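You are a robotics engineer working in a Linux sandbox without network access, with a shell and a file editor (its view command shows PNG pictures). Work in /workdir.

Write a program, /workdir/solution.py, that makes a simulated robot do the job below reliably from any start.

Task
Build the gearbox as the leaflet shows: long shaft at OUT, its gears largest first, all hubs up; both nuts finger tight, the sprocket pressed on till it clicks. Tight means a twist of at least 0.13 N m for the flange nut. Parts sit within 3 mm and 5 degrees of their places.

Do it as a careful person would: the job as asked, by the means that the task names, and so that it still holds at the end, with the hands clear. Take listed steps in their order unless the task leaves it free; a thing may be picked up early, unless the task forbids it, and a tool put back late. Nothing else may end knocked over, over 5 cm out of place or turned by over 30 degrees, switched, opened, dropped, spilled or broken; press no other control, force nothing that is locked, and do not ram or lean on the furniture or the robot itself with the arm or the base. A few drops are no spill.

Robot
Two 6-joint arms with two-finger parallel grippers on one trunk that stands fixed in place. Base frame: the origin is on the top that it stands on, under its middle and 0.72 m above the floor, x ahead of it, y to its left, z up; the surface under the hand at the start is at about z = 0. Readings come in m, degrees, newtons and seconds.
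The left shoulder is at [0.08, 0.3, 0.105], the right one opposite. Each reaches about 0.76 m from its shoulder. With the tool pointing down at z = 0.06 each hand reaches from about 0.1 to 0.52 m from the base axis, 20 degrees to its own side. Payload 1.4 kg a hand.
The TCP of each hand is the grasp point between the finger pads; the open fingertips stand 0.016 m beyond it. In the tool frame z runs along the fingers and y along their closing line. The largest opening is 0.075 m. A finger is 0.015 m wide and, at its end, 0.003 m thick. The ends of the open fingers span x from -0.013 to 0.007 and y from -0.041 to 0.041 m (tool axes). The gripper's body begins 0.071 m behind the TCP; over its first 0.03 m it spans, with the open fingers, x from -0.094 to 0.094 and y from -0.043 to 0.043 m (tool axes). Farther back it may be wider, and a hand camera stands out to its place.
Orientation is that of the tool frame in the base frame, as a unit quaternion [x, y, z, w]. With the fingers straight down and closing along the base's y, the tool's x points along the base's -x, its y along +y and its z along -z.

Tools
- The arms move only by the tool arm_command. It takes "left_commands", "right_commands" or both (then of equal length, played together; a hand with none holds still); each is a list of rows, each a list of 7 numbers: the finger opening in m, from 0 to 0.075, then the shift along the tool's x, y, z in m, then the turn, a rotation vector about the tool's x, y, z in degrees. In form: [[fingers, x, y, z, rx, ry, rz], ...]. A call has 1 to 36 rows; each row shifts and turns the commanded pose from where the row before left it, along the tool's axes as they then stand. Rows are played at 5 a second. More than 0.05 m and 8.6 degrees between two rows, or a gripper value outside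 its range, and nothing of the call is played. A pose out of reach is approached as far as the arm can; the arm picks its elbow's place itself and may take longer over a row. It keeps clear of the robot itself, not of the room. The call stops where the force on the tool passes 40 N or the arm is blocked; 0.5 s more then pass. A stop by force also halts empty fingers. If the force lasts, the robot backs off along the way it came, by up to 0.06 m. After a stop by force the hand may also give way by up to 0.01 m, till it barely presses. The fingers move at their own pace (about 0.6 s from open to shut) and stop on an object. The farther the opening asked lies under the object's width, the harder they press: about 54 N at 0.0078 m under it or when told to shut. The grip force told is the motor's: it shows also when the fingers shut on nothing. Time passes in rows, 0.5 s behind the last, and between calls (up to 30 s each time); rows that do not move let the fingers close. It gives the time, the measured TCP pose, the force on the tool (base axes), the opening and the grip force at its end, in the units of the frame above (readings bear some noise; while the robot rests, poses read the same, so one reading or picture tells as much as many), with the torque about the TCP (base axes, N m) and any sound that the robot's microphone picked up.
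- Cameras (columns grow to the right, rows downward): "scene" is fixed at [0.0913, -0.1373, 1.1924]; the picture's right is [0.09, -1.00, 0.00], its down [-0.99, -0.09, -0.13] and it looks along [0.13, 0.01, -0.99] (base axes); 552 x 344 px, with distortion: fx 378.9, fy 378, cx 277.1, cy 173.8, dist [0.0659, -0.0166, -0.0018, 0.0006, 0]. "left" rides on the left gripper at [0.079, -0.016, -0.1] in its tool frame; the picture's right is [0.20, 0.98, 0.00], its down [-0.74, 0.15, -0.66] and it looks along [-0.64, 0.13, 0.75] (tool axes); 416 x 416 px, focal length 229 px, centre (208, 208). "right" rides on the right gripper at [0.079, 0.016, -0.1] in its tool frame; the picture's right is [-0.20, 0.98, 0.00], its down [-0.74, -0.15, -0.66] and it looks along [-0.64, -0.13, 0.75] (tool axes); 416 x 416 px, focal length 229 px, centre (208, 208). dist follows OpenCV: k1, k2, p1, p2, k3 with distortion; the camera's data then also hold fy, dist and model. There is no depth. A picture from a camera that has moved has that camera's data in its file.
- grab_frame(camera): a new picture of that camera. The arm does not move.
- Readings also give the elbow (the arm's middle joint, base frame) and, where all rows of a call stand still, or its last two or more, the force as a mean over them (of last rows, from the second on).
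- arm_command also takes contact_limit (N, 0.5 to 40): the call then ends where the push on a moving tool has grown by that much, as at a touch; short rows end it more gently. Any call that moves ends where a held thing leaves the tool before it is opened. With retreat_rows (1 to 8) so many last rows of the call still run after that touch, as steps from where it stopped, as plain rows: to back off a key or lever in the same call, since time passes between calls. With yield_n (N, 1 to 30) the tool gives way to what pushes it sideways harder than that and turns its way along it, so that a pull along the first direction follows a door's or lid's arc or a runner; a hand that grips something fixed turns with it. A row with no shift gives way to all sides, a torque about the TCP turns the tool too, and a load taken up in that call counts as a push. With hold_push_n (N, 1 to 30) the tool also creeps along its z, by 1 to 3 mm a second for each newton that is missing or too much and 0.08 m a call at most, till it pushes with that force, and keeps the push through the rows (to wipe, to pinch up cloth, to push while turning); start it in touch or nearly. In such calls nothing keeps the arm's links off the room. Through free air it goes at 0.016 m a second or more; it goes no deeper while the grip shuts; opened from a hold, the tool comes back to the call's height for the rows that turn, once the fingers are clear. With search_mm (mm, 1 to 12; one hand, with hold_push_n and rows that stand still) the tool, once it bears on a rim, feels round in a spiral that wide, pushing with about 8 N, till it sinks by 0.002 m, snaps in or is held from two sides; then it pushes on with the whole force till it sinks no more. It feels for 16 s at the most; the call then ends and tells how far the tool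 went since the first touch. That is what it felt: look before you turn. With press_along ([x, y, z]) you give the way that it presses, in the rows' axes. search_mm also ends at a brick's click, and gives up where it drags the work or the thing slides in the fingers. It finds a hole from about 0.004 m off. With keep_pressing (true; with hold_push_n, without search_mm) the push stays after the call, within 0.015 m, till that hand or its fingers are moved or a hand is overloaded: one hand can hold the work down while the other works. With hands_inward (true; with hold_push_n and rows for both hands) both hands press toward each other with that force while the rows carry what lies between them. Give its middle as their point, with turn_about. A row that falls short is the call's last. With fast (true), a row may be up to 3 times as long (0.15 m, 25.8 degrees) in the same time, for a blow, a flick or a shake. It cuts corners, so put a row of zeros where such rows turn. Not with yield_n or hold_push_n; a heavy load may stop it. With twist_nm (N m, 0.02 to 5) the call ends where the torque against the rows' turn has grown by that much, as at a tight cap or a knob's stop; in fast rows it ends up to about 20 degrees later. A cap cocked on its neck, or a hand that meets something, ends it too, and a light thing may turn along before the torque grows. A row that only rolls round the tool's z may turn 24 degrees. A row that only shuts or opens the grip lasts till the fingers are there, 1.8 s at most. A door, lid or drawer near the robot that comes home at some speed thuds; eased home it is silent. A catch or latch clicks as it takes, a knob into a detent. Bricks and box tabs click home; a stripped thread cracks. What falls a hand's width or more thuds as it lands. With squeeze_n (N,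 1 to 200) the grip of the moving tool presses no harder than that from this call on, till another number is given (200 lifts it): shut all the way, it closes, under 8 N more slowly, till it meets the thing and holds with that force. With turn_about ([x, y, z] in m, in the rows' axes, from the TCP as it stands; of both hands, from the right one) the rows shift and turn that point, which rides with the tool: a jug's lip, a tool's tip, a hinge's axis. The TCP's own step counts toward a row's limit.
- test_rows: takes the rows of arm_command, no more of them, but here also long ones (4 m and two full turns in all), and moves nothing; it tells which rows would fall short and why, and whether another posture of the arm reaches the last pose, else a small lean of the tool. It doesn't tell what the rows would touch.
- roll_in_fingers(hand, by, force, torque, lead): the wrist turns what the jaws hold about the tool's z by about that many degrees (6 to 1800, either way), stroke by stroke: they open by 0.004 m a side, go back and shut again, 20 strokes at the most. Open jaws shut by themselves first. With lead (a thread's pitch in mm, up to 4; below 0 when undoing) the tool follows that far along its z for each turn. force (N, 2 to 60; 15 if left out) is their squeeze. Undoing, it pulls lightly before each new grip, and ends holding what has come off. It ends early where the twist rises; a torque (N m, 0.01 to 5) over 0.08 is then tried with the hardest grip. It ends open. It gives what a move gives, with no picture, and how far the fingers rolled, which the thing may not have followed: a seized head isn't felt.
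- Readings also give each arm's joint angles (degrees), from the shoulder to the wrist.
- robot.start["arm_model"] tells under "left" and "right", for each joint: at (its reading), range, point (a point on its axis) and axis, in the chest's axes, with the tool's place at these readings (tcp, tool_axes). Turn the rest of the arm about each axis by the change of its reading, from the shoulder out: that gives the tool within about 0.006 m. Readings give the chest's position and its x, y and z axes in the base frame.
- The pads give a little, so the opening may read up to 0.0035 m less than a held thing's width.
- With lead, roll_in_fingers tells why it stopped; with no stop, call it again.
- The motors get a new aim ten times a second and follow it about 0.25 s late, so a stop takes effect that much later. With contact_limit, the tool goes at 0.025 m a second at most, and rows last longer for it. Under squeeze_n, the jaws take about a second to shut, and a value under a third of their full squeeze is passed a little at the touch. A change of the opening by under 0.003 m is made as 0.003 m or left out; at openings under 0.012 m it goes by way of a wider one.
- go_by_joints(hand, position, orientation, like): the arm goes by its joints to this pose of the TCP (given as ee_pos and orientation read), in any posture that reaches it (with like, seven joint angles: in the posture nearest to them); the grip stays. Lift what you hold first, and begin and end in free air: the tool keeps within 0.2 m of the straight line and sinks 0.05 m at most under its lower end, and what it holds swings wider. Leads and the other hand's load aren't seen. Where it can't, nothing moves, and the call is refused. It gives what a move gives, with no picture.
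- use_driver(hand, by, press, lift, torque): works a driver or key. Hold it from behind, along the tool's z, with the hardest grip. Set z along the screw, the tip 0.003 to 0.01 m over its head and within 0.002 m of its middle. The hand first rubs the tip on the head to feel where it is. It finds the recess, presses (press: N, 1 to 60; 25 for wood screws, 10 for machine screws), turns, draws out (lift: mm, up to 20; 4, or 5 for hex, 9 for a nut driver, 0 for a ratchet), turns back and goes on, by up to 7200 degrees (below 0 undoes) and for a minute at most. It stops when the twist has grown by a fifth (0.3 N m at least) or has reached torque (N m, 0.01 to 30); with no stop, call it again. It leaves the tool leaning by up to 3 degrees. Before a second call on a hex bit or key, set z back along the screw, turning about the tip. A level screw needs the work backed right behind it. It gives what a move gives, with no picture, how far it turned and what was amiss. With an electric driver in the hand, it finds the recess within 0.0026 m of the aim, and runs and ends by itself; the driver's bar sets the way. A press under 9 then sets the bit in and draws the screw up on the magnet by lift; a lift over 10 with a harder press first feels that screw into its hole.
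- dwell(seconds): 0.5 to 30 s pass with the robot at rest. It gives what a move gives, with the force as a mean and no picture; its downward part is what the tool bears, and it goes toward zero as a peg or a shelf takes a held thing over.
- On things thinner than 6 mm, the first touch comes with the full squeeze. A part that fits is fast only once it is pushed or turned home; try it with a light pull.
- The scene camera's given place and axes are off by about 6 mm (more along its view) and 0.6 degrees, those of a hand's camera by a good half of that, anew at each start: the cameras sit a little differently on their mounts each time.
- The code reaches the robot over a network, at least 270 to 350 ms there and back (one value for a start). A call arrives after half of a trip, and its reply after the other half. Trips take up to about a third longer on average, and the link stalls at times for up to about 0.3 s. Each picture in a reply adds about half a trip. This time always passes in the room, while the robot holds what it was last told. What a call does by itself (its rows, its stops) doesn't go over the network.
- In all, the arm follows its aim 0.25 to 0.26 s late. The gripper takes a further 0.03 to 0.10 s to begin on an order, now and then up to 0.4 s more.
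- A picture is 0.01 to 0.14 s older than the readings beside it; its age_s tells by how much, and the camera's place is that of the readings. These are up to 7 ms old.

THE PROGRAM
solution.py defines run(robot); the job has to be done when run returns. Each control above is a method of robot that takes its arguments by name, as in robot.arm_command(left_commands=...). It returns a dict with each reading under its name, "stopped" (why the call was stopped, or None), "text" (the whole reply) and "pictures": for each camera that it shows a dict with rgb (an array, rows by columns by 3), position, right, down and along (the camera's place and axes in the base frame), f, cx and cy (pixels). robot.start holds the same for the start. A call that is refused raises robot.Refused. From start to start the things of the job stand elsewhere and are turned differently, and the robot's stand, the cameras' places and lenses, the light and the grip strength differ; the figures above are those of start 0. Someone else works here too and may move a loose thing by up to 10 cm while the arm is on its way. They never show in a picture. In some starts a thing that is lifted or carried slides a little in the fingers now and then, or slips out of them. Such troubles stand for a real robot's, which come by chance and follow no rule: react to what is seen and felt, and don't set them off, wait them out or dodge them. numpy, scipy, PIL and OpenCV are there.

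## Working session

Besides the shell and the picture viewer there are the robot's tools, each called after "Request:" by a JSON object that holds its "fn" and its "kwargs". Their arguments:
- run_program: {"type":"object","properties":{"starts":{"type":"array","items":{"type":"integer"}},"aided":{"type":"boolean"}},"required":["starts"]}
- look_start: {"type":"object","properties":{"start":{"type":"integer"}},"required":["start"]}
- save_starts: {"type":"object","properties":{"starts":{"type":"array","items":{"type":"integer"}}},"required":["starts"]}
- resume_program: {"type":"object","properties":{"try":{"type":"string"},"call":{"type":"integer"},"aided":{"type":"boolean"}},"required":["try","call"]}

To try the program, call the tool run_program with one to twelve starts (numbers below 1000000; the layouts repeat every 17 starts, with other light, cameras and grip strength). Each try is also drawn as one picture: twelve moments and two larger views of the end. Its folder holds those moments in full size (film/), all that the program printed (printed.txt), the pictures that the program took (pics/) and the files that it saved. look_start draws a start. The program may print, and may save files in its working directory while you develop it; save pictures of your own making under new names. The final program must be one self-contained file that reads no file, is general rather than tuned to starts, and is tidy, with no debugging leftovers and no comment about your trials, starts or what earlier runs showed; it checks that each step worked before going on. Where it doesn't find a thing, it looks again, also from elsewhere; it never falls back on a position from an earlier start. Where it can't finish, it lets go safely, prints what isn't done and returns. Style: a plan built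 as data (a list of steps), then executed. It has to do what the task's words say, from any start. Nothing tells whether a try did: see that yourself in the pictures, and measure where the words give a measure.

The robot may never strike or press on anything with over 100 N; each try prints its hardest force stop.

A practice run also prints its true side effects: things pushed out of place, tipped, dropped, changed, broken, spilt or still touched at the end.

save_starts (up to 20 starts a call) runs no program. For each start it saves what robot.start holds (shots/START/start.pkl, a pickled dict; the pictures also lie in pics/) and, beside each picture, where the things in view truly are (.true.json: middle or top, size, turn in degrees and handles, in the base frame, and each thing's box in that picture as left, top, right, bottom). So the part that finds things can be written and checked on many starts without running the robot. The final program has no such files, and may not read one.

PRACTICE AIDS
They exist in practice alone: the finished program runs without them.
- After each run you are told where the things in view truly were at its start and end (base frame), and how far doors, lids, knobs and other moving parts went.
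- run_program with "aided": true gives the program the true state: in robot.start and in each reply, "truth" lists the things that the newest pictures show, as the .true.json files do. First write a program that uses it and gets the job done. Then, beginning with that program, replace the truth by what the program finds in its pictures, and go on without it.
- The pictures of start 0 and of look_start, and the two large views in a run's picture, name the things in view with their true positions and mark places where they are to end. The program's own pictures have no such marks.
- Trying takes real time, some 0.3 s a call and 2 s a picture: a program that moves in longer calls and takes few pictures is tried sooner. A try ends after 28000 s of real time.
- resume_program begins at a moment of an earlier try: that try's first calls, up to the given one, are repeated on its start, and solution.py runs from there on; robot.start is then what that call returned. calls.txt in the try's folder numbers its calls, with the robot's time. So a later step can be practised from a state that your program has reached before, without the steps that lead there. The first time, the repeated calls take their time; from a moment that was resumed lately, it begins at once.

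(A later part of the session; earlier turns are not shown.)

```bash
cd /workdir && cat src/h_handling.py
```

```text
# ------------------------------------------------------------------ handling

@dataclass(frozen=True)
class Grip:
    """The fingertips' height over a part's foot, its width there, and the turn between its pairs of flats.

    sway scales how far pictures may change the held part's lean; on a small part they hardly show it.
    """
    tip: float
    width: float
    period: float = 0.0
    sway: float = 1.0

    def doubt(self, sigmas):
        return sigmas * [self.sway, self.sway, 1, 1, 1, 1]

    def fits(self, width):
        return -4.5 * MM < width - self.width < 1.5 * MM


GRIPS = {"bearing": Grip(5.5 * MM, 35 * MM), "long shaft": Grip(60 * MM, 15 * MM), "short shaft": Grip(40 * MM, 15 * MM),
         "bridge": Grip(2 * MM, 38 * MM, np.pi), "nut": Grip(5.5 * MM, 15 * MM, 60 * DEG, 0.25), "sprocket": Grip(6.5 * MM, 27 * MM),
         **{name: Grip(12 * MM, 26 * MM) for name in TEETH}}
TILTS = np.r_[0:46:5, -6:-43:-6] * DEG
ALL_ROUND = np.arange(0, 360, 15) * DEG
WIDE_SPARE, SPARE, CLOSE_FIT, EMPTY = np.array([24, 16, 8, 6]) * MM
WAY_OUT, HIGHEST_DROP = (0.015, 0.035, 0.06), 0.035
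ATTITUDES = list(itertools.product(np.arange(-24, 25, 12) * DEG, np.arange(-40, 69, 4) * DEG, np.array([0, 90, -90]) * DEG, (0, 3 * MM, 6 * MM)))
DIP, SLIDE_FORCE = 3 * MM, 4.5
FRESH_GRIP = np.array([0.7 * DEG, 1.5 * DEG, 0.7 * DEG, MM, 0.4 * MM, MM])


def grasp_pose(kind, foot, yaw, tilt):
    """The tool's pose on an upright part with its foot there."""
    axes = tool_axes(yaw, tilt)
    return frame(axes, foot + (GRIPS[kind].tip + TIP_BEYOND * np.cos(tilt) + TIP_HALF * abs(np.sin(tilt))) * Z - axes @ PINCH)


def poke_pose(arm, point, attitude):
    """The tool's pose with the shut fingertips at a point; an attitude is a turn, tilt and roll, and how far they stop short."""
    yaw, tilt, roll, short = attitude
    outward = heading(point - arm.foot)
    axes = tool_axes(outward + yaw, tilt) @ turn(roll * Z)
    return frame(axes, point - short * level(outward) - axes @ FINGERTIP)


def shortfall(pose, hull):
    """How far the hand must be raised to stay just clear of the bench."""
    return max(MM - (carry(pose, hull[:, :3])[:, 2] - 1.25 * hull[:, 3]).min(), 0)


def backed(pose, distance):
    return shifted(pose, -distance * pose[:3, 2])


def tilt_cost(tilt):
    return 1.5 * tilt + 5 * max(tilt - 25 * DEG, 0) if tilt >= 0 else 0.5 - 3 * tilt


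def yaw_of(tool):
    return heading(tool[:3, 1]) - np.pi / 2


def tilt_against(local):
    """The tool's tilt that has a thing upright, given the thing's pose in the tool's frame."""
    return np.arctan2(-local[0, 2], -local[2, 2])


@dataclass(frozen=True)
class Grasp:
    cost: float
    arm: Arm
    yaw: float
    tilt: float


@dataclass(frozen=True)
class Berth:
    """Where a part is taken or left: its foot, the straight way up from there, and the tool's possible headings."""
    foot: np.ndarray
    rise: float
    yaws: np.ndarray
    spare: float = SPARE
    sunk: float = 0.0
    tilts: tuple = (-np.pi, np.pi)


class Handler(Scout):
    """Picks parts up, puts them down, and slides them within reach."""

    def __init__(self, robot):
        super().__init__(robot)
        self.failures = []

    def misgiving(self, arm, point, yaw):
        """A cost for coming at a point the way that has failed there."""
        return sum(3 * np.exp(-(wrap(yaw - way) / (30 * DEG)) ** 2) for who, where, way in self.failures
                   if who is arm and length(where - point) < 0.02)

    def berth_of(self, thing):
        period = GRIPS[thing.kind].period
        across = heading(thing.pose[:3, 0]) + np.pi / 2
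        yaws = across + np.arange(0, 2 * np.pi - 0.01, period) if period else ALL_ROUND
        return Berth(thing.position, 0.025, yaws)

    def best_grasp(self, arm, thing, berth, tilt):
        """The best heading of the tool at a berth, or None."""
        if not berth.tilts[0] <= tilt <= berth.tilts[1]:
            return None
        hull, solids = hull_balls(arm.side, GRIPS[thing.kind].width + berth.spare), self.solids(thing)
        outward, best = heading(berth.foot - arm.linkage.base), None
        for yaw in sorted(berth.yaws, key=lambda yaw: abs(wrap(yaw - outward))):
            pose = grasp_pose(thing.kind, berth.foot, yaw, tilt)
            cost = 0.6 * abs(wrap(yaw - outward)) + tilt_cost(tilt) + self.misgiving(arm, berth.foot, yaw)
            slack = min(arm.slack(pose), arm.slack(shifted(pose, berth.rise * Z)))
            if slack < 2 * DEG or best and cost > best.cost:
                continue
            column = self.column(arm, shifted(pose, berth.rise * Z), 0.16)
            if column is None:
                continue
            gap = self.clearance(arm, pose, hull, solids) + berth.sunk
            if gap > 0.002:
                gap = min(gap, *(self.clearance(arm, above, hull, solids) for above in column[::2]))
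            cost += max(0.018 - gap, 0) ** 2 / 0.008 ** 2 + max(6 * DEG - slack, 0) / (4 * DEG)
            if gap > 0.002 and (not best or cost < best.cost):
                best = Grasp(cost, arm, yaw, tilt)
        return best

    def best_pair(self, arm, thing, source, target):
        """The cheapest grasp at one berth and its counterpart at the other, or None."""
        pairs = []
        for tilt in TILTS:
            leave = self.best_grasp(arm, thing, target, tilt)
            take = leave and self.best_grasp(arm, thing, source, tilt)
            if take:
                pairs.append((take, leave))
        return min(pairs, key=lambda pair: pair[0].cost + pair[1].cost, default=None)

    def pick(self, thing, grasp):
        arm, grip = grasp.arm, GRIPS[thing.kind]
        offset = grasp.yaw - heading(thing.pose[:3, 0])

        def goal(height=0.0):
            yaw = heading(thing.pose[:3, 0]) + offset if grip.period else grasp.yaw
            return shifted(grasp_pose(thing.kind, thing.position, yaw, grasp.tilt), height * Z)

        self.park(self.other(arm))
        self.failures.append((arm, thing.position, grasp.yaw))
        arm.opening = grip.width + SPARE
        clear = thing.shape.tall - grip.tip
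        self.travel(arm, arm.lifted(goal(), goal(clear + 0.055)[2, 3]))
        self.belief.loosen(thing.slot, ON_TABLE * [0, 0, 1, 1, 1, 0])
        self.confirm(arm, thing)
        arm.settle(arm.lifted(goal(), goal(clear + 0.008)[2, 3]), 1.5 * MM, 2)
        self.confirm(arm, thing, hidden=True)
        arm.settle(goal(), 1.2 * MM, 5)
        arm.set_opening(0)
        misjudged = not grip.fits(arm.width)
        if misjudged:  # too wide means that the tips met a flange, too narrow that they slid off the top
            thing.local = shifted(thing.local, (4 if arm.width > grip.width else -3) * MM * Z)
            arm.set_opening(grip.width + SPARE)
            arm.settle(goal(), MM, 5)
        self.close_on(arm, thing)
        self.belief.loosen(thing.slot, sigmas_of(0, 0, 0, 2.5 * misjudged))
        self.failures.pop()

    def confirm(self, arm, thing, hidden=False):
        """Makes sure that a part is still there, and notes where neighbours have got to."""
        believed, there = thing.position, self.look(arm, thing)[0]
        thing.known = there = hidden if there is None else there
        if not there or any(self.seen.get(part) is False and not part.parent for part in self.parts):
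            self.discover(arm)
        if not thing.known:
            self.misplace(thing)
        if not thing.known or not there and length(thing.position - believed) > 8 * MM:
            raise Trouble(f"the {thing.kind} is not where it was")

    def shut_on(self, arm, thing, fits):
        if arm.opening:
            arm.set_opening(0)
        if not fits(arm.width):
            if thing.dropped:
                self.misplace(thing)
            raise Trouble(f"the fingers did not close on the {thing.kind} as they should")
        arm.held = thing

    def close_on(self, arm, thing):
        """Grips an upright part, which centres it between the fingers and turns its flats to them."""
        grip = GRIPS[thing.kind]
        self.shut_on(arm, thing, grip.fits)
        yaw, own = yaw_of(arm.pose), heading(thing.pose[:3, 0])
        own -= wrap(own + np.pi / 2 - yaw, grip.period) if grip.period else 0
        pinch = carry(arm.pose, PINCH)
        foot = thing.position - level(yaw + np.pi / 2) * ((thing.position - pinch) @ level(yaw + np.pi / 2))
        thing.put(arm, inverse(arm.pose) @ upright(foot, own), grip.doubt(FRESH_GRIP))

    def holding(self, arm, foot, yaw):
        """The tool's pose that has the held part upright with its foot there."""
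        pose = inverse(arm.held.local)
        return upright(foot, yaw - yaw_of(pose)) @ pose

    def pitched(self, arm, pitch):
        """The tool's pose that has the held part pitched about the closing line, just touching the bench at the origin."""
        pose, shape = frame(turn(pitch * Y)) @ self.holding(arm, 0 * Z, 0), arm.held.shape
        part = pose @ arm.held.local
        return shifted(pose, -shape.middle(part) * [1, 1, 0] - carry(part, shape.rims)[:, 2].min() * Z)

    def let_go(self, arm, parent, local, sigmas, opening=None):
        thing, arm.held = arm.held, None
        arm.set_opening(opening or GRIPS[thing.kind].width + CLOSE_FIT)
        thing.put(parent, local, sigmas)

    def free_spots(self, thing, arms):
        """Places on the table that these arms reach and that leave the most room round the thing."""
        own, solids = np.array(thing.shape.solids) * MM, self.solids(thing)
        balls = np.c_[carry(upright(0.005 * Z, heading(thing.pose[:3, 0])), own[:, :3] * [1, 1, 0]), own[:, 2]]
        spots = []
        for spot in itertools.product(np.arange(0.14, 0.48, 0.02), np.arange(-0.5, 0.51, 0.02), [0.0]):
            reaches = [length((spot - arm.linkage.base)[:2]) for arm in arms]
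            if min(reaches) > NEAREST and max(reaches) < 0.48 and self.leaflet_gaps(balls[:, :3] + spot).min() > 0.11:
                room = gaps(balls + [*spot, 0], solids)
                if room > 0.012:
                    spots.append((0.2 * max(max(reaches), 0.36) + max(0.24 - min(reaches), 0) - room + 0.02 * length(spot - thing.position), spot))
        roomy = [spot for _, spot in sorted(spots)]
        return spaced(roomy, 10) + spaced(sorted(roomy, key=lambda spot: length(spot - arms[-1].foot)), 6)

    def fetch(self, thing, arm, target):
        """Gets the thing into this arm's hand, by way of the table if it can't take it as the target needs."""
        for _ in range(6):
            source = self.berth_of(thing)
            direct = self.best_pair(arm, thing, source, target)
            cost, detour = total(direct) - 2.0, None
            for giver in self.arms if cost > 1.0 and not (direct and thing.shape.slender) else ():
                if all(self.best_grasp(giver, thing, source, tilt) is None for tilt in TILTS):
                    continue
                for spot in self.free_spots(thing, [arm, giver]):
                    stage = Berth(spot, 0.025, source.yaws)
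                    onward = self.best_pair(arm, thing, stage, target)
                    there = total(onward) < cost and self.best_pair(giver, thing, source, stage)
                    if there and total(onward) + total(there) / 2 < cost:
                        cost, detour = total(onward) + total(there) / 2, (spot, *there)
                        if total(onward) < 3.0:
                            break
            if detour:
                spot, take, leave = detour
                self.pick(thing, take)
                self.put_down(take.arm, upright(spot, leave.yaw))
                take.arm.follow([shifted(take.arm.pose, 0.025 * Z)])
            elif direct:
                self.pick(thing, direct[0])
                return direct[1]
            elif thing.shape.slender or not self.slide(thing):
                break
        raise Trouble(f"found no way to take the {thing.kind}")

    def slide_ends(self, arm, thing):
        """Where straight and free slides could end, the best place to take the thing from first."""
        own, solids, yaws, ends = thing.solids(), self.solids(thing), self.berth_of(thing).yaws, []
        for angle in heading(arm.foot - thing.position) + np.arange(0, 360, 18) * DEG:
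            for count in range(1, 11):
                shift = 0.02 * count * level(angle)
                balls, end = np.c_[own[:, :2] + shift[:2], np.full(len(own), 0.005), own[:, 2]], thing.position + shift
                if gaps(balls, solids) < 0.008 or (self.leaflet_gaps(balls[:, :3]) - balls[:, 3]).min() < 0.01:
                    break
                if count % 2 == 0:
                    grasps = (self.best_grasp(arm, thing, Berth(end, 0.025, yaws), tilt) for tilt in TILTS[2:10:2])
                    cost = min((grasp.cost for grasp in grasps if grasp), default=10 + 40 * length(end - arm.foot))
                    ends.append((cost + 10 * length(shift), end))
        return [end for _, end in sorted(ends, key=lambda entry: entry[0])]

    def slide_attitude(self, arm, thing, end):
        """The most upright attitude of the shut fingers that leaves room all the way, or None."""
        hull, solids = hull_balls(arm.side, 0), self.solids(thing)
        points = np.linspace(thing.position, end, 2 + int(length(end - thing.position) / 0.02)) + (thing.shape.tall - DIP) * Z

        def awkwardness(attitude):
            yaw, tilt, roll, short = attitude
            strain = 8 * max(4 * DEG - arm.slack(poke_pose(arm, points[0], attitude)), 0)
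            return abs(tilt - 15 * DEG) + abs(yaw) + short / MM * 5 * DEG + strain + self.misgiving(arm, thing.position, roll)

        for attitude in sorted(ATTITUDES, key=awkwardness):
            poses = [poke_pose(arm, point, attitude) for point in points]
            if all(arm.slack(pose) > 0.5 * DEG and self.clearance(arm, pose, hull, solids) > 0.005 for pose in poses):
                columns = [self.column(arm, pose, 0.16) for pose in (poses[0], poses[-1])]
                if all(columns) and all(self.clearance(arm, pose, hull, solids) > 0.005 for column in columns for pose in column):
                    return attitude
        return None

    def slide(self, thing):
        """Draws a part that can't be gripped nearer, with the fingertips in its bore; tells whether there was a way."""
        arm = min(self.arms, key=lambda arm: length(arm.foot - thing.position))
        ways = ((end, self.slide_attitude(arm, thing, end)) for end in self.slide_ends(arm, thing)[:25])
        end, attitude = next((way for way in ways if way[1]), (None, None))
        if not attitude:
            return False

        def over(foot, height):
            pose = poke_pose(arm, foot + (thing.shape.tall - DIP) * Z, attitude)
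            return arm.lifted(pose, pose[2, 3] + height) if height else pose

        self.park(self.other(arm))
        self.failures.append((arm, thing.position, attitude[2]))
        arm.opening = 0.0
        self.travel(arm, over(thing.position, 0.06))
        self.belief.loosen(thing.slot, ON_TABLE * [0, 0, 1, 1, 1, 0])
        for height in (0.025, 0.012):
            self.confirm(arm, thing, hidden=height < 0.02)
            arm.settle(over(thing.position, height), 2 * MM, 3)
        self.confirm(arm, thing, hidden=True)
        track = thing.position + np.outer(np.linspace(0, 1, 6 + int(length(end - thing.position) / 0.004)) ** 2, end - thing.position)
        poses = [arm.linkage.pushing(over(foot, 0), -SLIDE_FORCE * Z) for foot in track]
        arm.follow([over(track[0], 0), poses[0]], 4 * MM, 2)
        arm.follow(poses + [over(end, 0), over(end, 0.015), over(end, 0.06)], 0.01)
        thing.put(None, upright(end, heading(thing.pose[:3, 0])), sigmas_of(0.3, 5, 8, 0.3))
        self.confirm(arm, thing)
        return True

    def put_down(self, arm, place, pitch=0.0, spare=SPARE):
        """Sets the held part on the bench; one that is not upright there has to be found again."""
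        thing = arm.held

        def goal(height):
            return shifted(place @ self.pitched(arm, pitch), height * Z)

        self.travel(arm, arm.lifted(goal(0), goal(0.02)[2, 3]))
        for _ in range(1 + thing.shape.slender):
            self.look(arm, thing)
            arm.settle(goal(0.008), MM, 2)
        arm.follow([goal(height) for height in (0.003, 0, -0.002, -0.003)])
        rest = upright(thing.shape.middle(thing.pose) * [1, 1, 0], heading(thing.pose[:3, 0]))
        self.let_go(arm, None, rest, sigmas_of(0.3, 30 if thing.fallen else 3, 4, 0.3), arm.width + spare)
        thing.fallen, thing.known = False, abs(pitch) < 10 * DEG

    def room_behind(self, arm, pose, hull, solids):
        """The least clearance at a pose and on the way out from it, first along the fingers and then up."""
        poses = [pose] + [backed(pose, distance) for distance in WAY_OUT]
        column = min(map(arm.slack, poses)) > 2.5 * DEG and self.column(arm, poses[-1], 0.17)
        return min(self.clearance(arm, pose, hull, solids) for pose in poses + column[2::2]) if column else -np.inf

    def landings(self, arm, hull):
        """Places to let go of the held part at, with its pitch and the tool's pose there; the most upright come first.

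        A shaft must stand or lie, while other parts topple onto their foot. A part that stays down points its foot outward.
        """
        thing, shaft, options = arm.held, arm.held.shape.slender, []
        spots = self.free_spots(thing, [self.arm, arm]) + (self.free_spots(thing, [arm]) if arm is not self.arm else [])
        for pitch in np.arange(-180, 181, 90 if shaft else 4) * DEG:
            pose = self.pitched(arm, pitch)
            drop = shortfall(pose, hull)
            if pose[2, 2] < -0.2 and drop <= (0 if shaft and not pitch else HIGHEST_DROP):
                for (rank, spot), yaw in itertools.product(enumerate(spots), ALL_ROUND):
                    aside = wrap(yaw - heading(spot - arm.foot))
                    cost = abs(pitch) + 7 * drop + 0.01 * rank + 0.02 * abs(aside) + 0.15 * np.sin(pitch) * np.cos(aside)
                    place = upright(spot + drop * Z, yaw)
                    options.append((cost, place, pitch, place @ pose))
        return [option[1:] for option in sorted(options, key=lambda option: option[0])]

    def set_aside(self, arm):
        """Puts what the hand holds, if anything, on a free spot of the bench, as nearly upright as the arm can turn it."""
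        thing = arm.held
        if not thing:
            return
        hull, solids = hull_balls(arm.side, min(arm.width + WIDE_SPARE, OPEN)), self.solids(thing)
        body = np.c_[carry(thing.local, thing.shape.rims), np.full(len(thing.shape.rims), 0.011)]
        for place, pitch, pose in self.landings(arm, hull):
            if (arm.slack(pose) > 4 * DEG and self.column(arm, pose, 0.17)
                    and self.room_behind(arm, pose, np.vstack([hull, body]), solids) > 4 * MM):
                self.put_down(arm, place, pitch, WIDE_SPARE)
                return arm.follow([backed(arm.pose, distance) for distance in WAY_OUT], 0.015)
        raise Trouble(f"found no place to put the {thing.kind} down")


def spaced(spots, count):
    """The first few spots that lie well apart."""
    chosen = []
    for spot in map(np.array, spots):
        if len(chosen) < count and all(length(spot - other) > 0.035 for other in chosen):
            chosen.append(spot)
    return chosen


def total(pair):
    return pair[0].cost + pair[1].cost if pair else np.inf
```

```bash
cd /workdir && cat src/i_assembly.py src/j_plan.py
```

```text
# ------------------------------------------------------------------ assembly

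IN, OUT = SEAT_Y, -SEAT_Y
SHAFT_FOOT, GEAR_FOOT, SPROCKET_FOOT, NUT_FOOT = 14, 31, 123.5, 121.5
SLIDE, SHAFT_SLIDE = sigmas_of(1.5, 1.5, 0.7, 1.0), sigmas_of(1.5, 1.5, 1.0, 3.0)
NUT_SWING = GRIPS["nut"].width + 12 * MM
THREAD_START, PITCH, STROKE, FINGER_TIGHT = 130, 1.5, 60 * DEG, 0.25


def tip_pose(point, yaw, tilt):
    """The tool's pose with the tips of the shut fingers on a point."""
    axes = tool_axes(yaw, tilt)
    return frame(axes, point + (TIP_BEYOND * np.cos(tilt) + TIP_HALF * np.sin(tilt)) * Z - axes @ PINCH)


class Builder(Rescuer):
    """Fits the parts, with the arm that stands nearer to the housing."""

    grasp = None

    def place(self, y, z):
        return carry(self.housing.pose, np.array([0, y, z]) * MM)

    def height(self, thing):
        return (thing.position[2] - self.housing.position[2]) / MM

    def frontal(self, y, z, rise=0.02, sunk=0.0):
        """A berth between the posts, which the tool reaches from the front."""
        return Berth(self.place(y, z), rise, self.ahead + np.arange(-45, 46, 7.5) * DEG, CLOSE_FIT, sunk)

    # ----- moves that the steps share

    def take(self, part, berth):
        self.grasp = self.fetch(part, self.arm, berth)

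    def held(self, y, z, turned=0.0):
        """The tool's pose that has the held part's foot at this place of the housing."""
        return self.holding(self.arm, self.place(y, z), self.grasp.yaw + turned)

    def over(self, y, z):
        return lambda rise: self.held(y, z + rise / MM)

    def over_shaft(self, shaft):
        return lambda rise: self.holding(self.arm, carry(shaft.pose, (shaft.shape.tall + 1.5 * MM) * Z) + rise * Z, self.grasp.yaw)

    def shaft_at(self, y):
        return self.named("long shaft" if y == OUT else "short shaft")

    def check_hold(self, *others):
        """Looks how the part now sits in the fingers."""
        part = self.arm.held
        for doubt in (1, 3):
            self.belief.loosen(part.slot, doubt * GRIPS[part.kind].doubt(SHAFT_SLIDE if part.shape.slender else SLIDE))
            if self.look(self.arm, part, *others)[0]:
                return
        raise Trouble(f"the {part.kind} is not in the fingers as it was taken")

    def line_up(self, held_at, *others):
        """Brings the held part just over its hole or pin; held_at(rise) is the tool's pose that high over it."""
        for _ in range(3):
            self.arm.settle(held_at(5 * MM), 0.8 * MM, 3)
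            if not self.look(self.arm, self.arm.held, *others)[0]:
                self.check_hold(*others)
            if length((self.arm.held.position - (held_at(0) @ self.arm.held.local)[:3, 3])[:2]) < 0.7 * MM:
                break

    def approach(self, held_at, *others, over=0.018):
        arm = self.arm
        self.travel(arm, arm.lifted(held_at(0), held_at(over)[2, 3]))
        self.check_hold(*others)
        self.line_up(held_at, *others)

    def push(self, poses, step=2 * MM):
        """Aims through these poses, which the soft arm follows as far as it can; gives the held part's height."""
        self.arm.follow(poses, step, 2)
        return self.height(self.arm.held)

    def enter(self, held_at, *others, depth=2.5 * MM):
        """Starts the held part that deep into its hole or onto its pin, feeling round if it lands on the rim."""
        def entered(poses, step):
            self.push(poses, step)
            return self.arm.held.position[2] < (held_at(-depth) @ self.arm.held.local)[2, 3]

        for _ in range(3):
            low = held_at(-depth - 5.5 * MM)
            spirals = ([shifted(low, radius * MM * level(1.05 * turns)) for turns, radius in enumerate(np.linspace(*radii, 19))]
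                       for radii in ((1, 4.5), (4.5, 7.5)))
            if entered([held_at(-depth - 4.5 * MM)], 2 * MM) or any(entered(spiral + [low], 0.01) for spiral in spirals):
                return
            self.arm.follow([held_at(9 * MM)])
            self.check_hold(*others)
            self.line_up(held_at, *others)
        raise Trouble(f"the {self.arm.held.kind} does not go in")

    def release(self, y, z, sigmas, rise=0.03):
        """Eases off, opens and draws back."""
        arm = self.arm
        arm.follow([shifted(arm.pose, -MM * Z)])
        own = heading(arm.held.pose[:3, 0]) - self.ahead
        self.let_go(arm, self.housing, upright(np.array([0, y, z]) * MM, own), sigmas)
        arm.follow([arm.lifted(arm.pose, arm.pose[2, 3] + rise * share) for share in (0.5, 1)], 0.015)

    def lies_home(self, part, y, z, sigmas, within):
        """Looks whether the part lies level at its place, from a second side if need be."""
        home = upright(np.array([0, y, z]) * MM, heading(part.local[:3, 0]))
        for stop in (None, (0.07, 0), (0.04, 30), (0.04, -30)):
            if stop is None or self.stand_before(self.arm, *stop):
                part.put(self.housing, home, sigmas)
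                if self.look(self.arm, part)[0] and self.height(part) > z - 6:
                    break
        else:
            part.known, part.dropped = False, True
            raise Trouble(f"the {part.kind} is not at its place")
        if self.height(part) > z + within or lean_of(part.local) > 3.5 * DEG:
            return False
        part.put(self.housing, upright(home[:3, 3], heading(part.local[:3, 0])), sigmas_of(0.5, 2, 0.3, 0.3))
        return True

    def reach_in(self, pose):
        """Goes to a pose in the gearbox: straight from nearby, else from above."""
        if length((self.arm.pose - pose)[:2, 3]) > 0.035:
            self.travel(self.arm, self.arm.lifted(pose, pose[2, 3] + 0.02))
        self.arm.settle(pose, 1.2 * MM, 4)

    def grip_again(self, part, y):
        self.arm.opening = GRIPS[part.kind].width + CLOSE_FIT
        self.reach_in(grasp_pose(part.kind, self.place(y, self.height(part)), self.grasp.yaw, self.grasp.tilt))
        self.close_on(self.arm, part)

    def press(self, point, depth):
        """Presses on a point with the tips of the shut fingers."""
        arm, pose = self.arm, tip_pose(point, self.grasp.yaw, self.grasp.tilt)
        arm.opening = 0.0
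        self.reach_in(shifted(pose, 0.008 * Z))
        arm.follow([shifted(pose, -depth * Z)], 3 * MM, 2)
        arm.follow([arm.lifted(pose, pose[2, 3] + rise) for rise in (0.012, 0.03)], 0.015)
        arm.set_opening(0.045)

    # ----- the steps: each part is first fitted, then checked and brought fully home

    def fit_bearing(self, bearing, y, z):
        self.take(bearing, self.frontal(y, 21, sunk=0.008))
        self.approach(self.over(y, SEAT_TOP))
        self.enter(self.over(y, SEAT_TOP), depth=0.5 * MM)
        self.push([self.held(y, SEAT_TOP - 11)])
        self.release(y, z, sigmas_of(5, 0, 0.4, 2))

    def level_bearing(self, bearing, y, z):
        for _ in range(6):
            if self.lies_home(bearing, y, z, sigmas_of(5, 0, 0.4, 2), 1.7):
                return
            self.press(self.place(y, z + BEARING_TALL + 2) + 13.5 * MM * level(heading(-bearing.pose[:3, 2])), 10 * MM)
        raise Trouble("the bearing does not lie flat in its seat")

    def fit_shaft(self, shaft, y, z):
        self.take(shaft, self.frontal(y, z))
        self.arm.follow([shifted(self.arm.pose, max(0.028 - shaft.position[2], 0) * Z)], 4 * MM)
        self.approach(self.over(y, SEAT_FLOOR + BEARING_TALL))
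        self.enter(self.over(y, SEAT_FLOOR + BEARING_TALL))
        for sway in (0, 1, 2):
            home = self.held(y, z - 5.5)
            rocking = [twisted(home, np.r_[sway * DEG * level(angle), 0, 0, 0]) for angle in range(7 * bool(sway))]
            if self.push(rocking + [home]) < z + 3 + 2.5 * sway:
                return self.release(y, z, sigmas_of(0.5, 0, 0.3, 0.3), 0.07)
        raise Trouble(f"the {shaft.kind} does not go down into its bearing")

    def check_shaft(self, shaft, y, z):
        for _ in range(3):
            if self.lies_home(shaft, y, z, sigmas_of(1, 0, 0.4, 2), 2.5):
                return
            self.press(carry(shaft.pose, shaft.shape.tall * Z), 12 * MM)
        raise Trouble(f"the {shaft.kind} does not stand fully down in its bearing")

    def gear_berth(self, y, z):
        """The gear at IN comes first and may slide down the last bit; its partner at OUT is led into mesh."""
        low = z + 6 if y == OUT else max(z + 6, 72)
        return self.frontal(y, low, self.shaft_at(y).shape.tall + (SHAFT_FOOT + 8 - low) * MM)

    def fit_gear(self, gear, y, z):
        shaft = self.shaft_at(y)
        self.take(gear, self.gear_berth(y, z))
        self.belief.loosen(shaft.slot, sigmas_of(0.3, 0, 0, 0))
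        self.approach(self.over_shaft(shaft), shaft, over=0.03)
        self.enter(self.over_shaft(shaft), shaft)
        self.lower_gear(gear, y, z)

    def lower_gear(self, gear, y, z):
        """Pushes the gear down and lets go; where tooth meets tooth, lifts it and turns it by part of a tooth."""
        hull, solids = hull_balls(self.arm.side, GRIPS[gear.kind].width + CLOSE_FIT), self.solids(gear)
        low, tooth, last = self.gear_berth(y, z).foot[2] / MM, 2 * np.pi / gear.shape.teeth, 0
        while low > z + 7 and self.clearance(self.arm, self.held(y, low - 6), hull, solids) > 2 * MM:
            low -= 2
        self.arm.follow([self.held(y, low + 10)], 0.01, 0)
        for turned in np.array([0, 1 / 3, -1 / 3, 1 / 6, -1 / 6]) * tooth:
            lifting = [self.held(y, low + 9, last), self.held(y, low + 9, turned)] if turned else []
            if self.push(lifting + [self.held(y, low - 6, turned)], 4 * MM) < low + 0.5:
                break
            last = turned
        self.release(y, z, sigmas_of(2, 0, 0.6, 4))

    def mesh_gear(self, gear, y, z):
        for _ in range(3):
            if self.lies_home(gear, y, z, sigmas_of(2, 0, 0.6, 4), 3.5):
                return
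            self.grip_again(gear, y)
            self.lower_gear(gear, y, z)
        raise Trouble(f"the {gear.kind} does not come down to its place")

    def fit_bridge(self, bridge, y, z):
        arm, mouth = self.arm, SHAFT_FOOT + self.shaft_at(OUT).shape.tall / MM + 1.5
        self.take(bridge, Berth(self.place(y, z), 0.012, self.ahead + np.array([-90, 90]) * DEG, CLOSE_FIT, tilts=(0, 32 * DEG)))
        half_turns = round((heading(bridge.pose[:3, 0]) - yaw_of(arm.pose) + self.grasp.yaw - self.ahead) / np.pi)

        def held_at(rise):
            """Lengthwise over the studs, rolled about its length as far as the wrist needs up there."""
            along = level(self.ahead + np.pi / 2)
            goal = upright(self.place(y, mouth) + rise * Z, self.ahead + np.pi * half_turns)
            poses = [twisted(goal, np.r_[-along * roll, 0, 0, 0]) @ inverse(bridge.local) for roll in np.arange(0, 20, 0.5) * DEG]
            return next((pose for pose in poses if arm.slack(pose) > 1.5 * DEG), poses[-1])

        self.approach(held_at, over=0.016)
        self.enter(held_at)
        for sway in (0, 1, 2):
            home = held_at((z - mouth - 5) * MM)
            rocking = [shifted(home, sway * MM * level(angle)) for angle in range(7 * bool(sway))]
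            if self.push([held_at(-depth * MM) for depth in (12, 18, 24) if not sway] + rocking + [home], 3 * MM) < z + 2:
                break
        self.release(y, z, sigmas_of(1, 0.5, 0.6, 3), 0.02)

    def level_bridge(self, bridge, y, z):
        for _ in range(4):
            if self.lies_home(bridge, y, z, sigmas_of(1, 0.5, 0.6, 3), 2.5):
                return
            high = max((carry(bridge.pose, [0, end * 0.057, bridge.shape.tall]) for end in (1, -1)), key=lambda point: point[2])
            self.press(high, 12 * MM)
        raise Trouble("the bridge does not lie on the posts")

    def fit_nut(self, nut, y, z):
        """Sets the nut on its stud and gives it a first turn."""
        outward = heading(self.place(y, z) - self.arm.foot)
        self.take(nut, Berth(self.place(y, z + 4), 0.02, np.array([outward]), CLOSE_FIT, tilts=(12 * DEG, 28 * DEG)))
        self.approach(self.over(y, STUD_TOP))
        self.enter(self.over(y, STUD_TOP), depth=5 * MM)
        self.push([self.held(y, THREAD_START - 3, -turned) for turned in np.linspace(0, STROKE, 9)], 0.04)
        self.check_hold()
        height, own = self.height(nut), heading(nut.pose[:3, 0]) - self.ahead
        if height > STUD_TOP - 3.5:
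            raise Trouble("the nut does not go onto its stud")
        self.let_go(self.arm, self.housing, upright(np.array([0, y, max(height - 1, THREAD_START - 0.5)]) * MM, own), sigmas_of(1, 3, 0.5, 1), NUT_SWING)

    def stroke(self, nut, y, height):
        """Swings back, grips and turns; tells whether it had the nut, how far it turned and whether the twist ended it."""
        arm, middle = self.arm, self.grasp.yaw

        def arc(first, last, sink):
            yaws = np.linspace(first, last, 2 + int(abs(last - first) / (8 * DEG)))[1:]
            return [grasp_pose("nut", self.place(y, height - sink), yaw, self.grasp.tilt) for yaw in yaws]

        first = middle + STROKE + wrap(heading(nut.pose[:3, 0]) + np.pi / 2 - middle + 15 * DEG, 60 * DEG) - 15 * DEG
        rows = arm.rows(arc(middle + wrap(yaw_of(arm.pose) - middle), first, 0), 0.04) + arm.still()
        arm.opening = 0.0
        arm.play(rows + arm.still())
        gripped, before = abs(arm.width - GRIPS["nut"].width + MM) < 2 * MM, yaw_of(arm.pose)
        stop = arm.play(arm.rows(arc(first, middle - STROKE, 1), 0.04) + arm.still(), twist_nm=FINGER_TIGHT)
        turned = wrap(before - yaw_of(arm.pose))
        arm.opening = NUT_SWING
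        arm.play(arm.still())
        arm.learn_trail(0.5)
        height = max(height - PITCH * turned / (2 * np.pi), NUT_FOOT - 1)
        nut.put(self.housing, upright(np.array([0, y, height]) * MM, before - turned + np.pi / 2 - self.ahead),
                sigmas_of(1, 4 if gripped else 30, 0.5, 1))
        return gripped, turned, bool(stop)

    def tighten_nut(self, nut, y, z):
        """Turns the nut on, stroke by stroke, until two strokes running end early at the twist of finger tight."""
        arm, tight, missed = self.arm, 0, 0
        gripped = length(carry(arm.pose, PINCH) - nut.shape.middle(nut.pose)) < 0.012
        for count in range(45):
            if not gripped:
                arm.opening, about = NUT_SWING, grasp_pose("nut", nut.position, self.grasp.yaw, self.grasp.tilt)
                self.reach_in(shifted(about, 0.012 * Z))
                arm.settle(about)
            gripped, turned, stopped = self.stroke(nut, y, self.height(nut))
            if stopped or not gripped or count % 4 == 0:
                missed = 0 if self.look(arm, nut)[0] or gripped else missed + 1
            if missed == 2:
                nut.known, nut.dropped = False, True
                raise Trouble("the nut is not on its stud")
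            tight = tight + 1 if stopped and gripped and self.height(nut) < z + 2 and (not tight or turned < 30 * DEG) else 0
            if tight == 2:
                return arm.follow([arm.lifted(arm.pose, arm.pose[2, 3] + 0.03)], 0.015)
        raise Trouble("the nut does not come tight")

    def fit_sprocket(self, sprocket, y, z):
        shaft, outward = self.shaft_at(y), heading(self.place(y, z) - self.arm.foot)
        self.take(sprocket, Berth(self.place(y, z), 0.03, outward + np.arange(-30, 31, 15) * DEG, CLOSE_FIT))
        self.approach(self.over_shaft(shaft))
        self.arm.heard.clear()
        self.enter(self.over_shaft(shaft), depth=5 * MM)
        self.press_sprocket(y, z)

    def press_sprocket(self, y, z):
        """Presses the held sprocket straight down, ever harder, until it clicks; then lets go."""
        arm = self.arm
        self.push([self.held(y, z - 4)], 3 * MM)
        seated = self.held(y, self.height(arm.held))
        for force in range(8, 46, 4):
            if arm.heard or arm.force[2] > 36 or arm.play(arm.rows([arm.linkage.pushing(seated, -force * Z)], 3 * MM) + arm.still(2)):
                break
        arm.follow([seated], 6 * MM)
        self.release(y, z, sigmas_of(1, 3, 0.5, 2))

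    def click_sprocket(self, sprocket, y, z):
        for _ in range(3):
            if self.lies_home(sprocket, y, z, sigmas_of(1, 3, 0.5, 2), 4) and self.arm.heard:
                return
            self.grip_again(sprocket, y)
            self.press_sprocket(y, z)
        raise Trouble("the sprocket does not click")


# ---------------------------------------------------------------------- plan

@dataclass(frozen=True)
class Step:
    """A part, the place of its foot in the housing (mm), how it is fitted, and how that is checked and finished."""
    kind: str
    y: float
    z: float
    fit: Callable
    finish: Callable

    def __str__(self):
        return self.kind + {0: "", 1: " on the IN side", -1: " on the OUT side"}[np.sign(self.y)]


GEAR_PAIRS = [("small red gear", "large red gear"), ("small yellow gear", "large yellow gear"),
              ("large blue gear", "small blue gear"), ("large green gear", "small green gear")]
PLAN = [
    Step("bearing", OUT, SEAT_FLOOR, Builder.fit_bearing, Builder.level_bearing),
    Step("bearing", IN, SEAT_FLOOR, Builder.fit_bearing, Builder.level_bearing),
    Step("short shaft", IN, SHAFT_FOOT, Builder.fit_shaft, Builder.check_shaft),
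    Step("long shaft", OUT, SHAFT_FOOT, Builder.fit_shaft, Builder.check_shaft),
    *(Step(kind, y, GEAR_FOOT + tier * GEAR_TALL, Builder.fit_gear, Builder.mesh_gear)
      for tier, pair in enumerate(GEAR_PAIRS) for kind, y in zip(pair, (IN, OUT))),
    Step("bridge", 0, POST_TOP, Builder.fit_bridge, Builder.level_bridge),
    Step("nut", POST_Y, NUT_FOOT, Builder.fit_nut, Builder.tighten_nut),
    Step("nut", -POST_Y, NUT_FOOT, Builder.fit_nut, Builder.tighten_nut),
    Step("sprocket", OUT, SPROCKET_FOOT, Builder.fit_sprocket, Builder.click_sprocket),
]


class Job(Builder):
    """Goes through the plan, and tries a step again where it fails."""

    ATTEMPTS = 8

    def __init__(self, robot):
        super().__init__(robot)
        self.fitted = []

    def choose(self, kind):
        """The part of a kind that is under way, has gone astray, or else is nearest."""
        def rank(part):
            astray = part.fallen or not part.known and part.position.any()
            return not part.parent, not astray, not part.known, length(part.position - self.arm.foot)

        return min((part for part in self.parts if part.kind == kind and part not in self.fitted), key=rank)

    def recover(self, part, step):
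        """Finds a lost part and stands a fallen one up, unless it has fallen into its place."""
        searches = 0
        for _ in range(12):
            off = length((part.position - self.place(step.y, 0))[:2])
            if part.fallen and not part.leaning and off < (3.5 if part.known else 8) * MM:
                part.put(self.housing, inverse(self.housing.pose) @ part.pose, sigmas_of(2, 10, 1, 4))
                part.fallen = False
            elif not part.known and searches < 3:
                self.search(part, part.position if part.position.any() else None)
                searches, part.dropped = (0, part.dropped) if part.known else (searches + 1, True)
            elif not part.known:
                raise Lost(f"found no {part.kind}")
            elif part.fallen:
                self.set_aside(self.pick_fallen(part))
            else:
                return
        raise Trouble(f"the {part.kind} does not stay upright")

    def draw_back(self):
        """Notes a part that has left the fingers, and lifts the hands clear."""
        for arm in self.arms:
            arm.play(arm.still(2))
            part = arm.held
            if part and arm.width < EMPTY:
                part.put(None, part.pose, ON_TABLE)
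                arm.held, part.known, part.dropped, part.fallen = None, False, True, True
            if not arm.held:
                arm.set_opening(max(arm.opening, min(arm.width + CLOSE_FIT, OPEN)))
            arm.play(arm.rows((self.column(arm, arm.eased(), 0.17) or [])[1:], 0.015))

    def carry_out(self, step):
        for attempt in range(self.ATTEMPTS):
            try:
                if attempt:
                    self.draw_back()
                for arm in self.arms:
                    self.set_aside(arm)
                part = self.choose(step.kind)
                self.recover(part, step)
                if part.parent is not self.housing:
                    step.fit(self, part, step.y, step.z)
                step.finish(self, part, step.y, step.z)
                return self.fitted.append(part)
            except SETBACKS as trouble:
                print(f"{step}: {trouble}")
        raise Lost(f"gave up on the {step}")

    def clear_away(self):
        """Puts down what is still held and takes the hands away from the work."""
        self.draw_back()
        for arm in self.rests:
            try:
                self.set_aside(arm)
                self.park(arm)
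            except SETBACKS as trouble:
                print(trouble)


def run(robot):
    job = Job(robot)
    try:
        job.survey()
        for step in PLAN:
            job.carry_out(step)
    except (*SETBACKS, Lost, robot.Refused) as trouble:
        print(trouble)
    job.clear_away()
    left = PLAN[len(job.fitted):]
    print("Not done: " + ", ".join(map(str, left)) if left else "The gearbox is built.")
```

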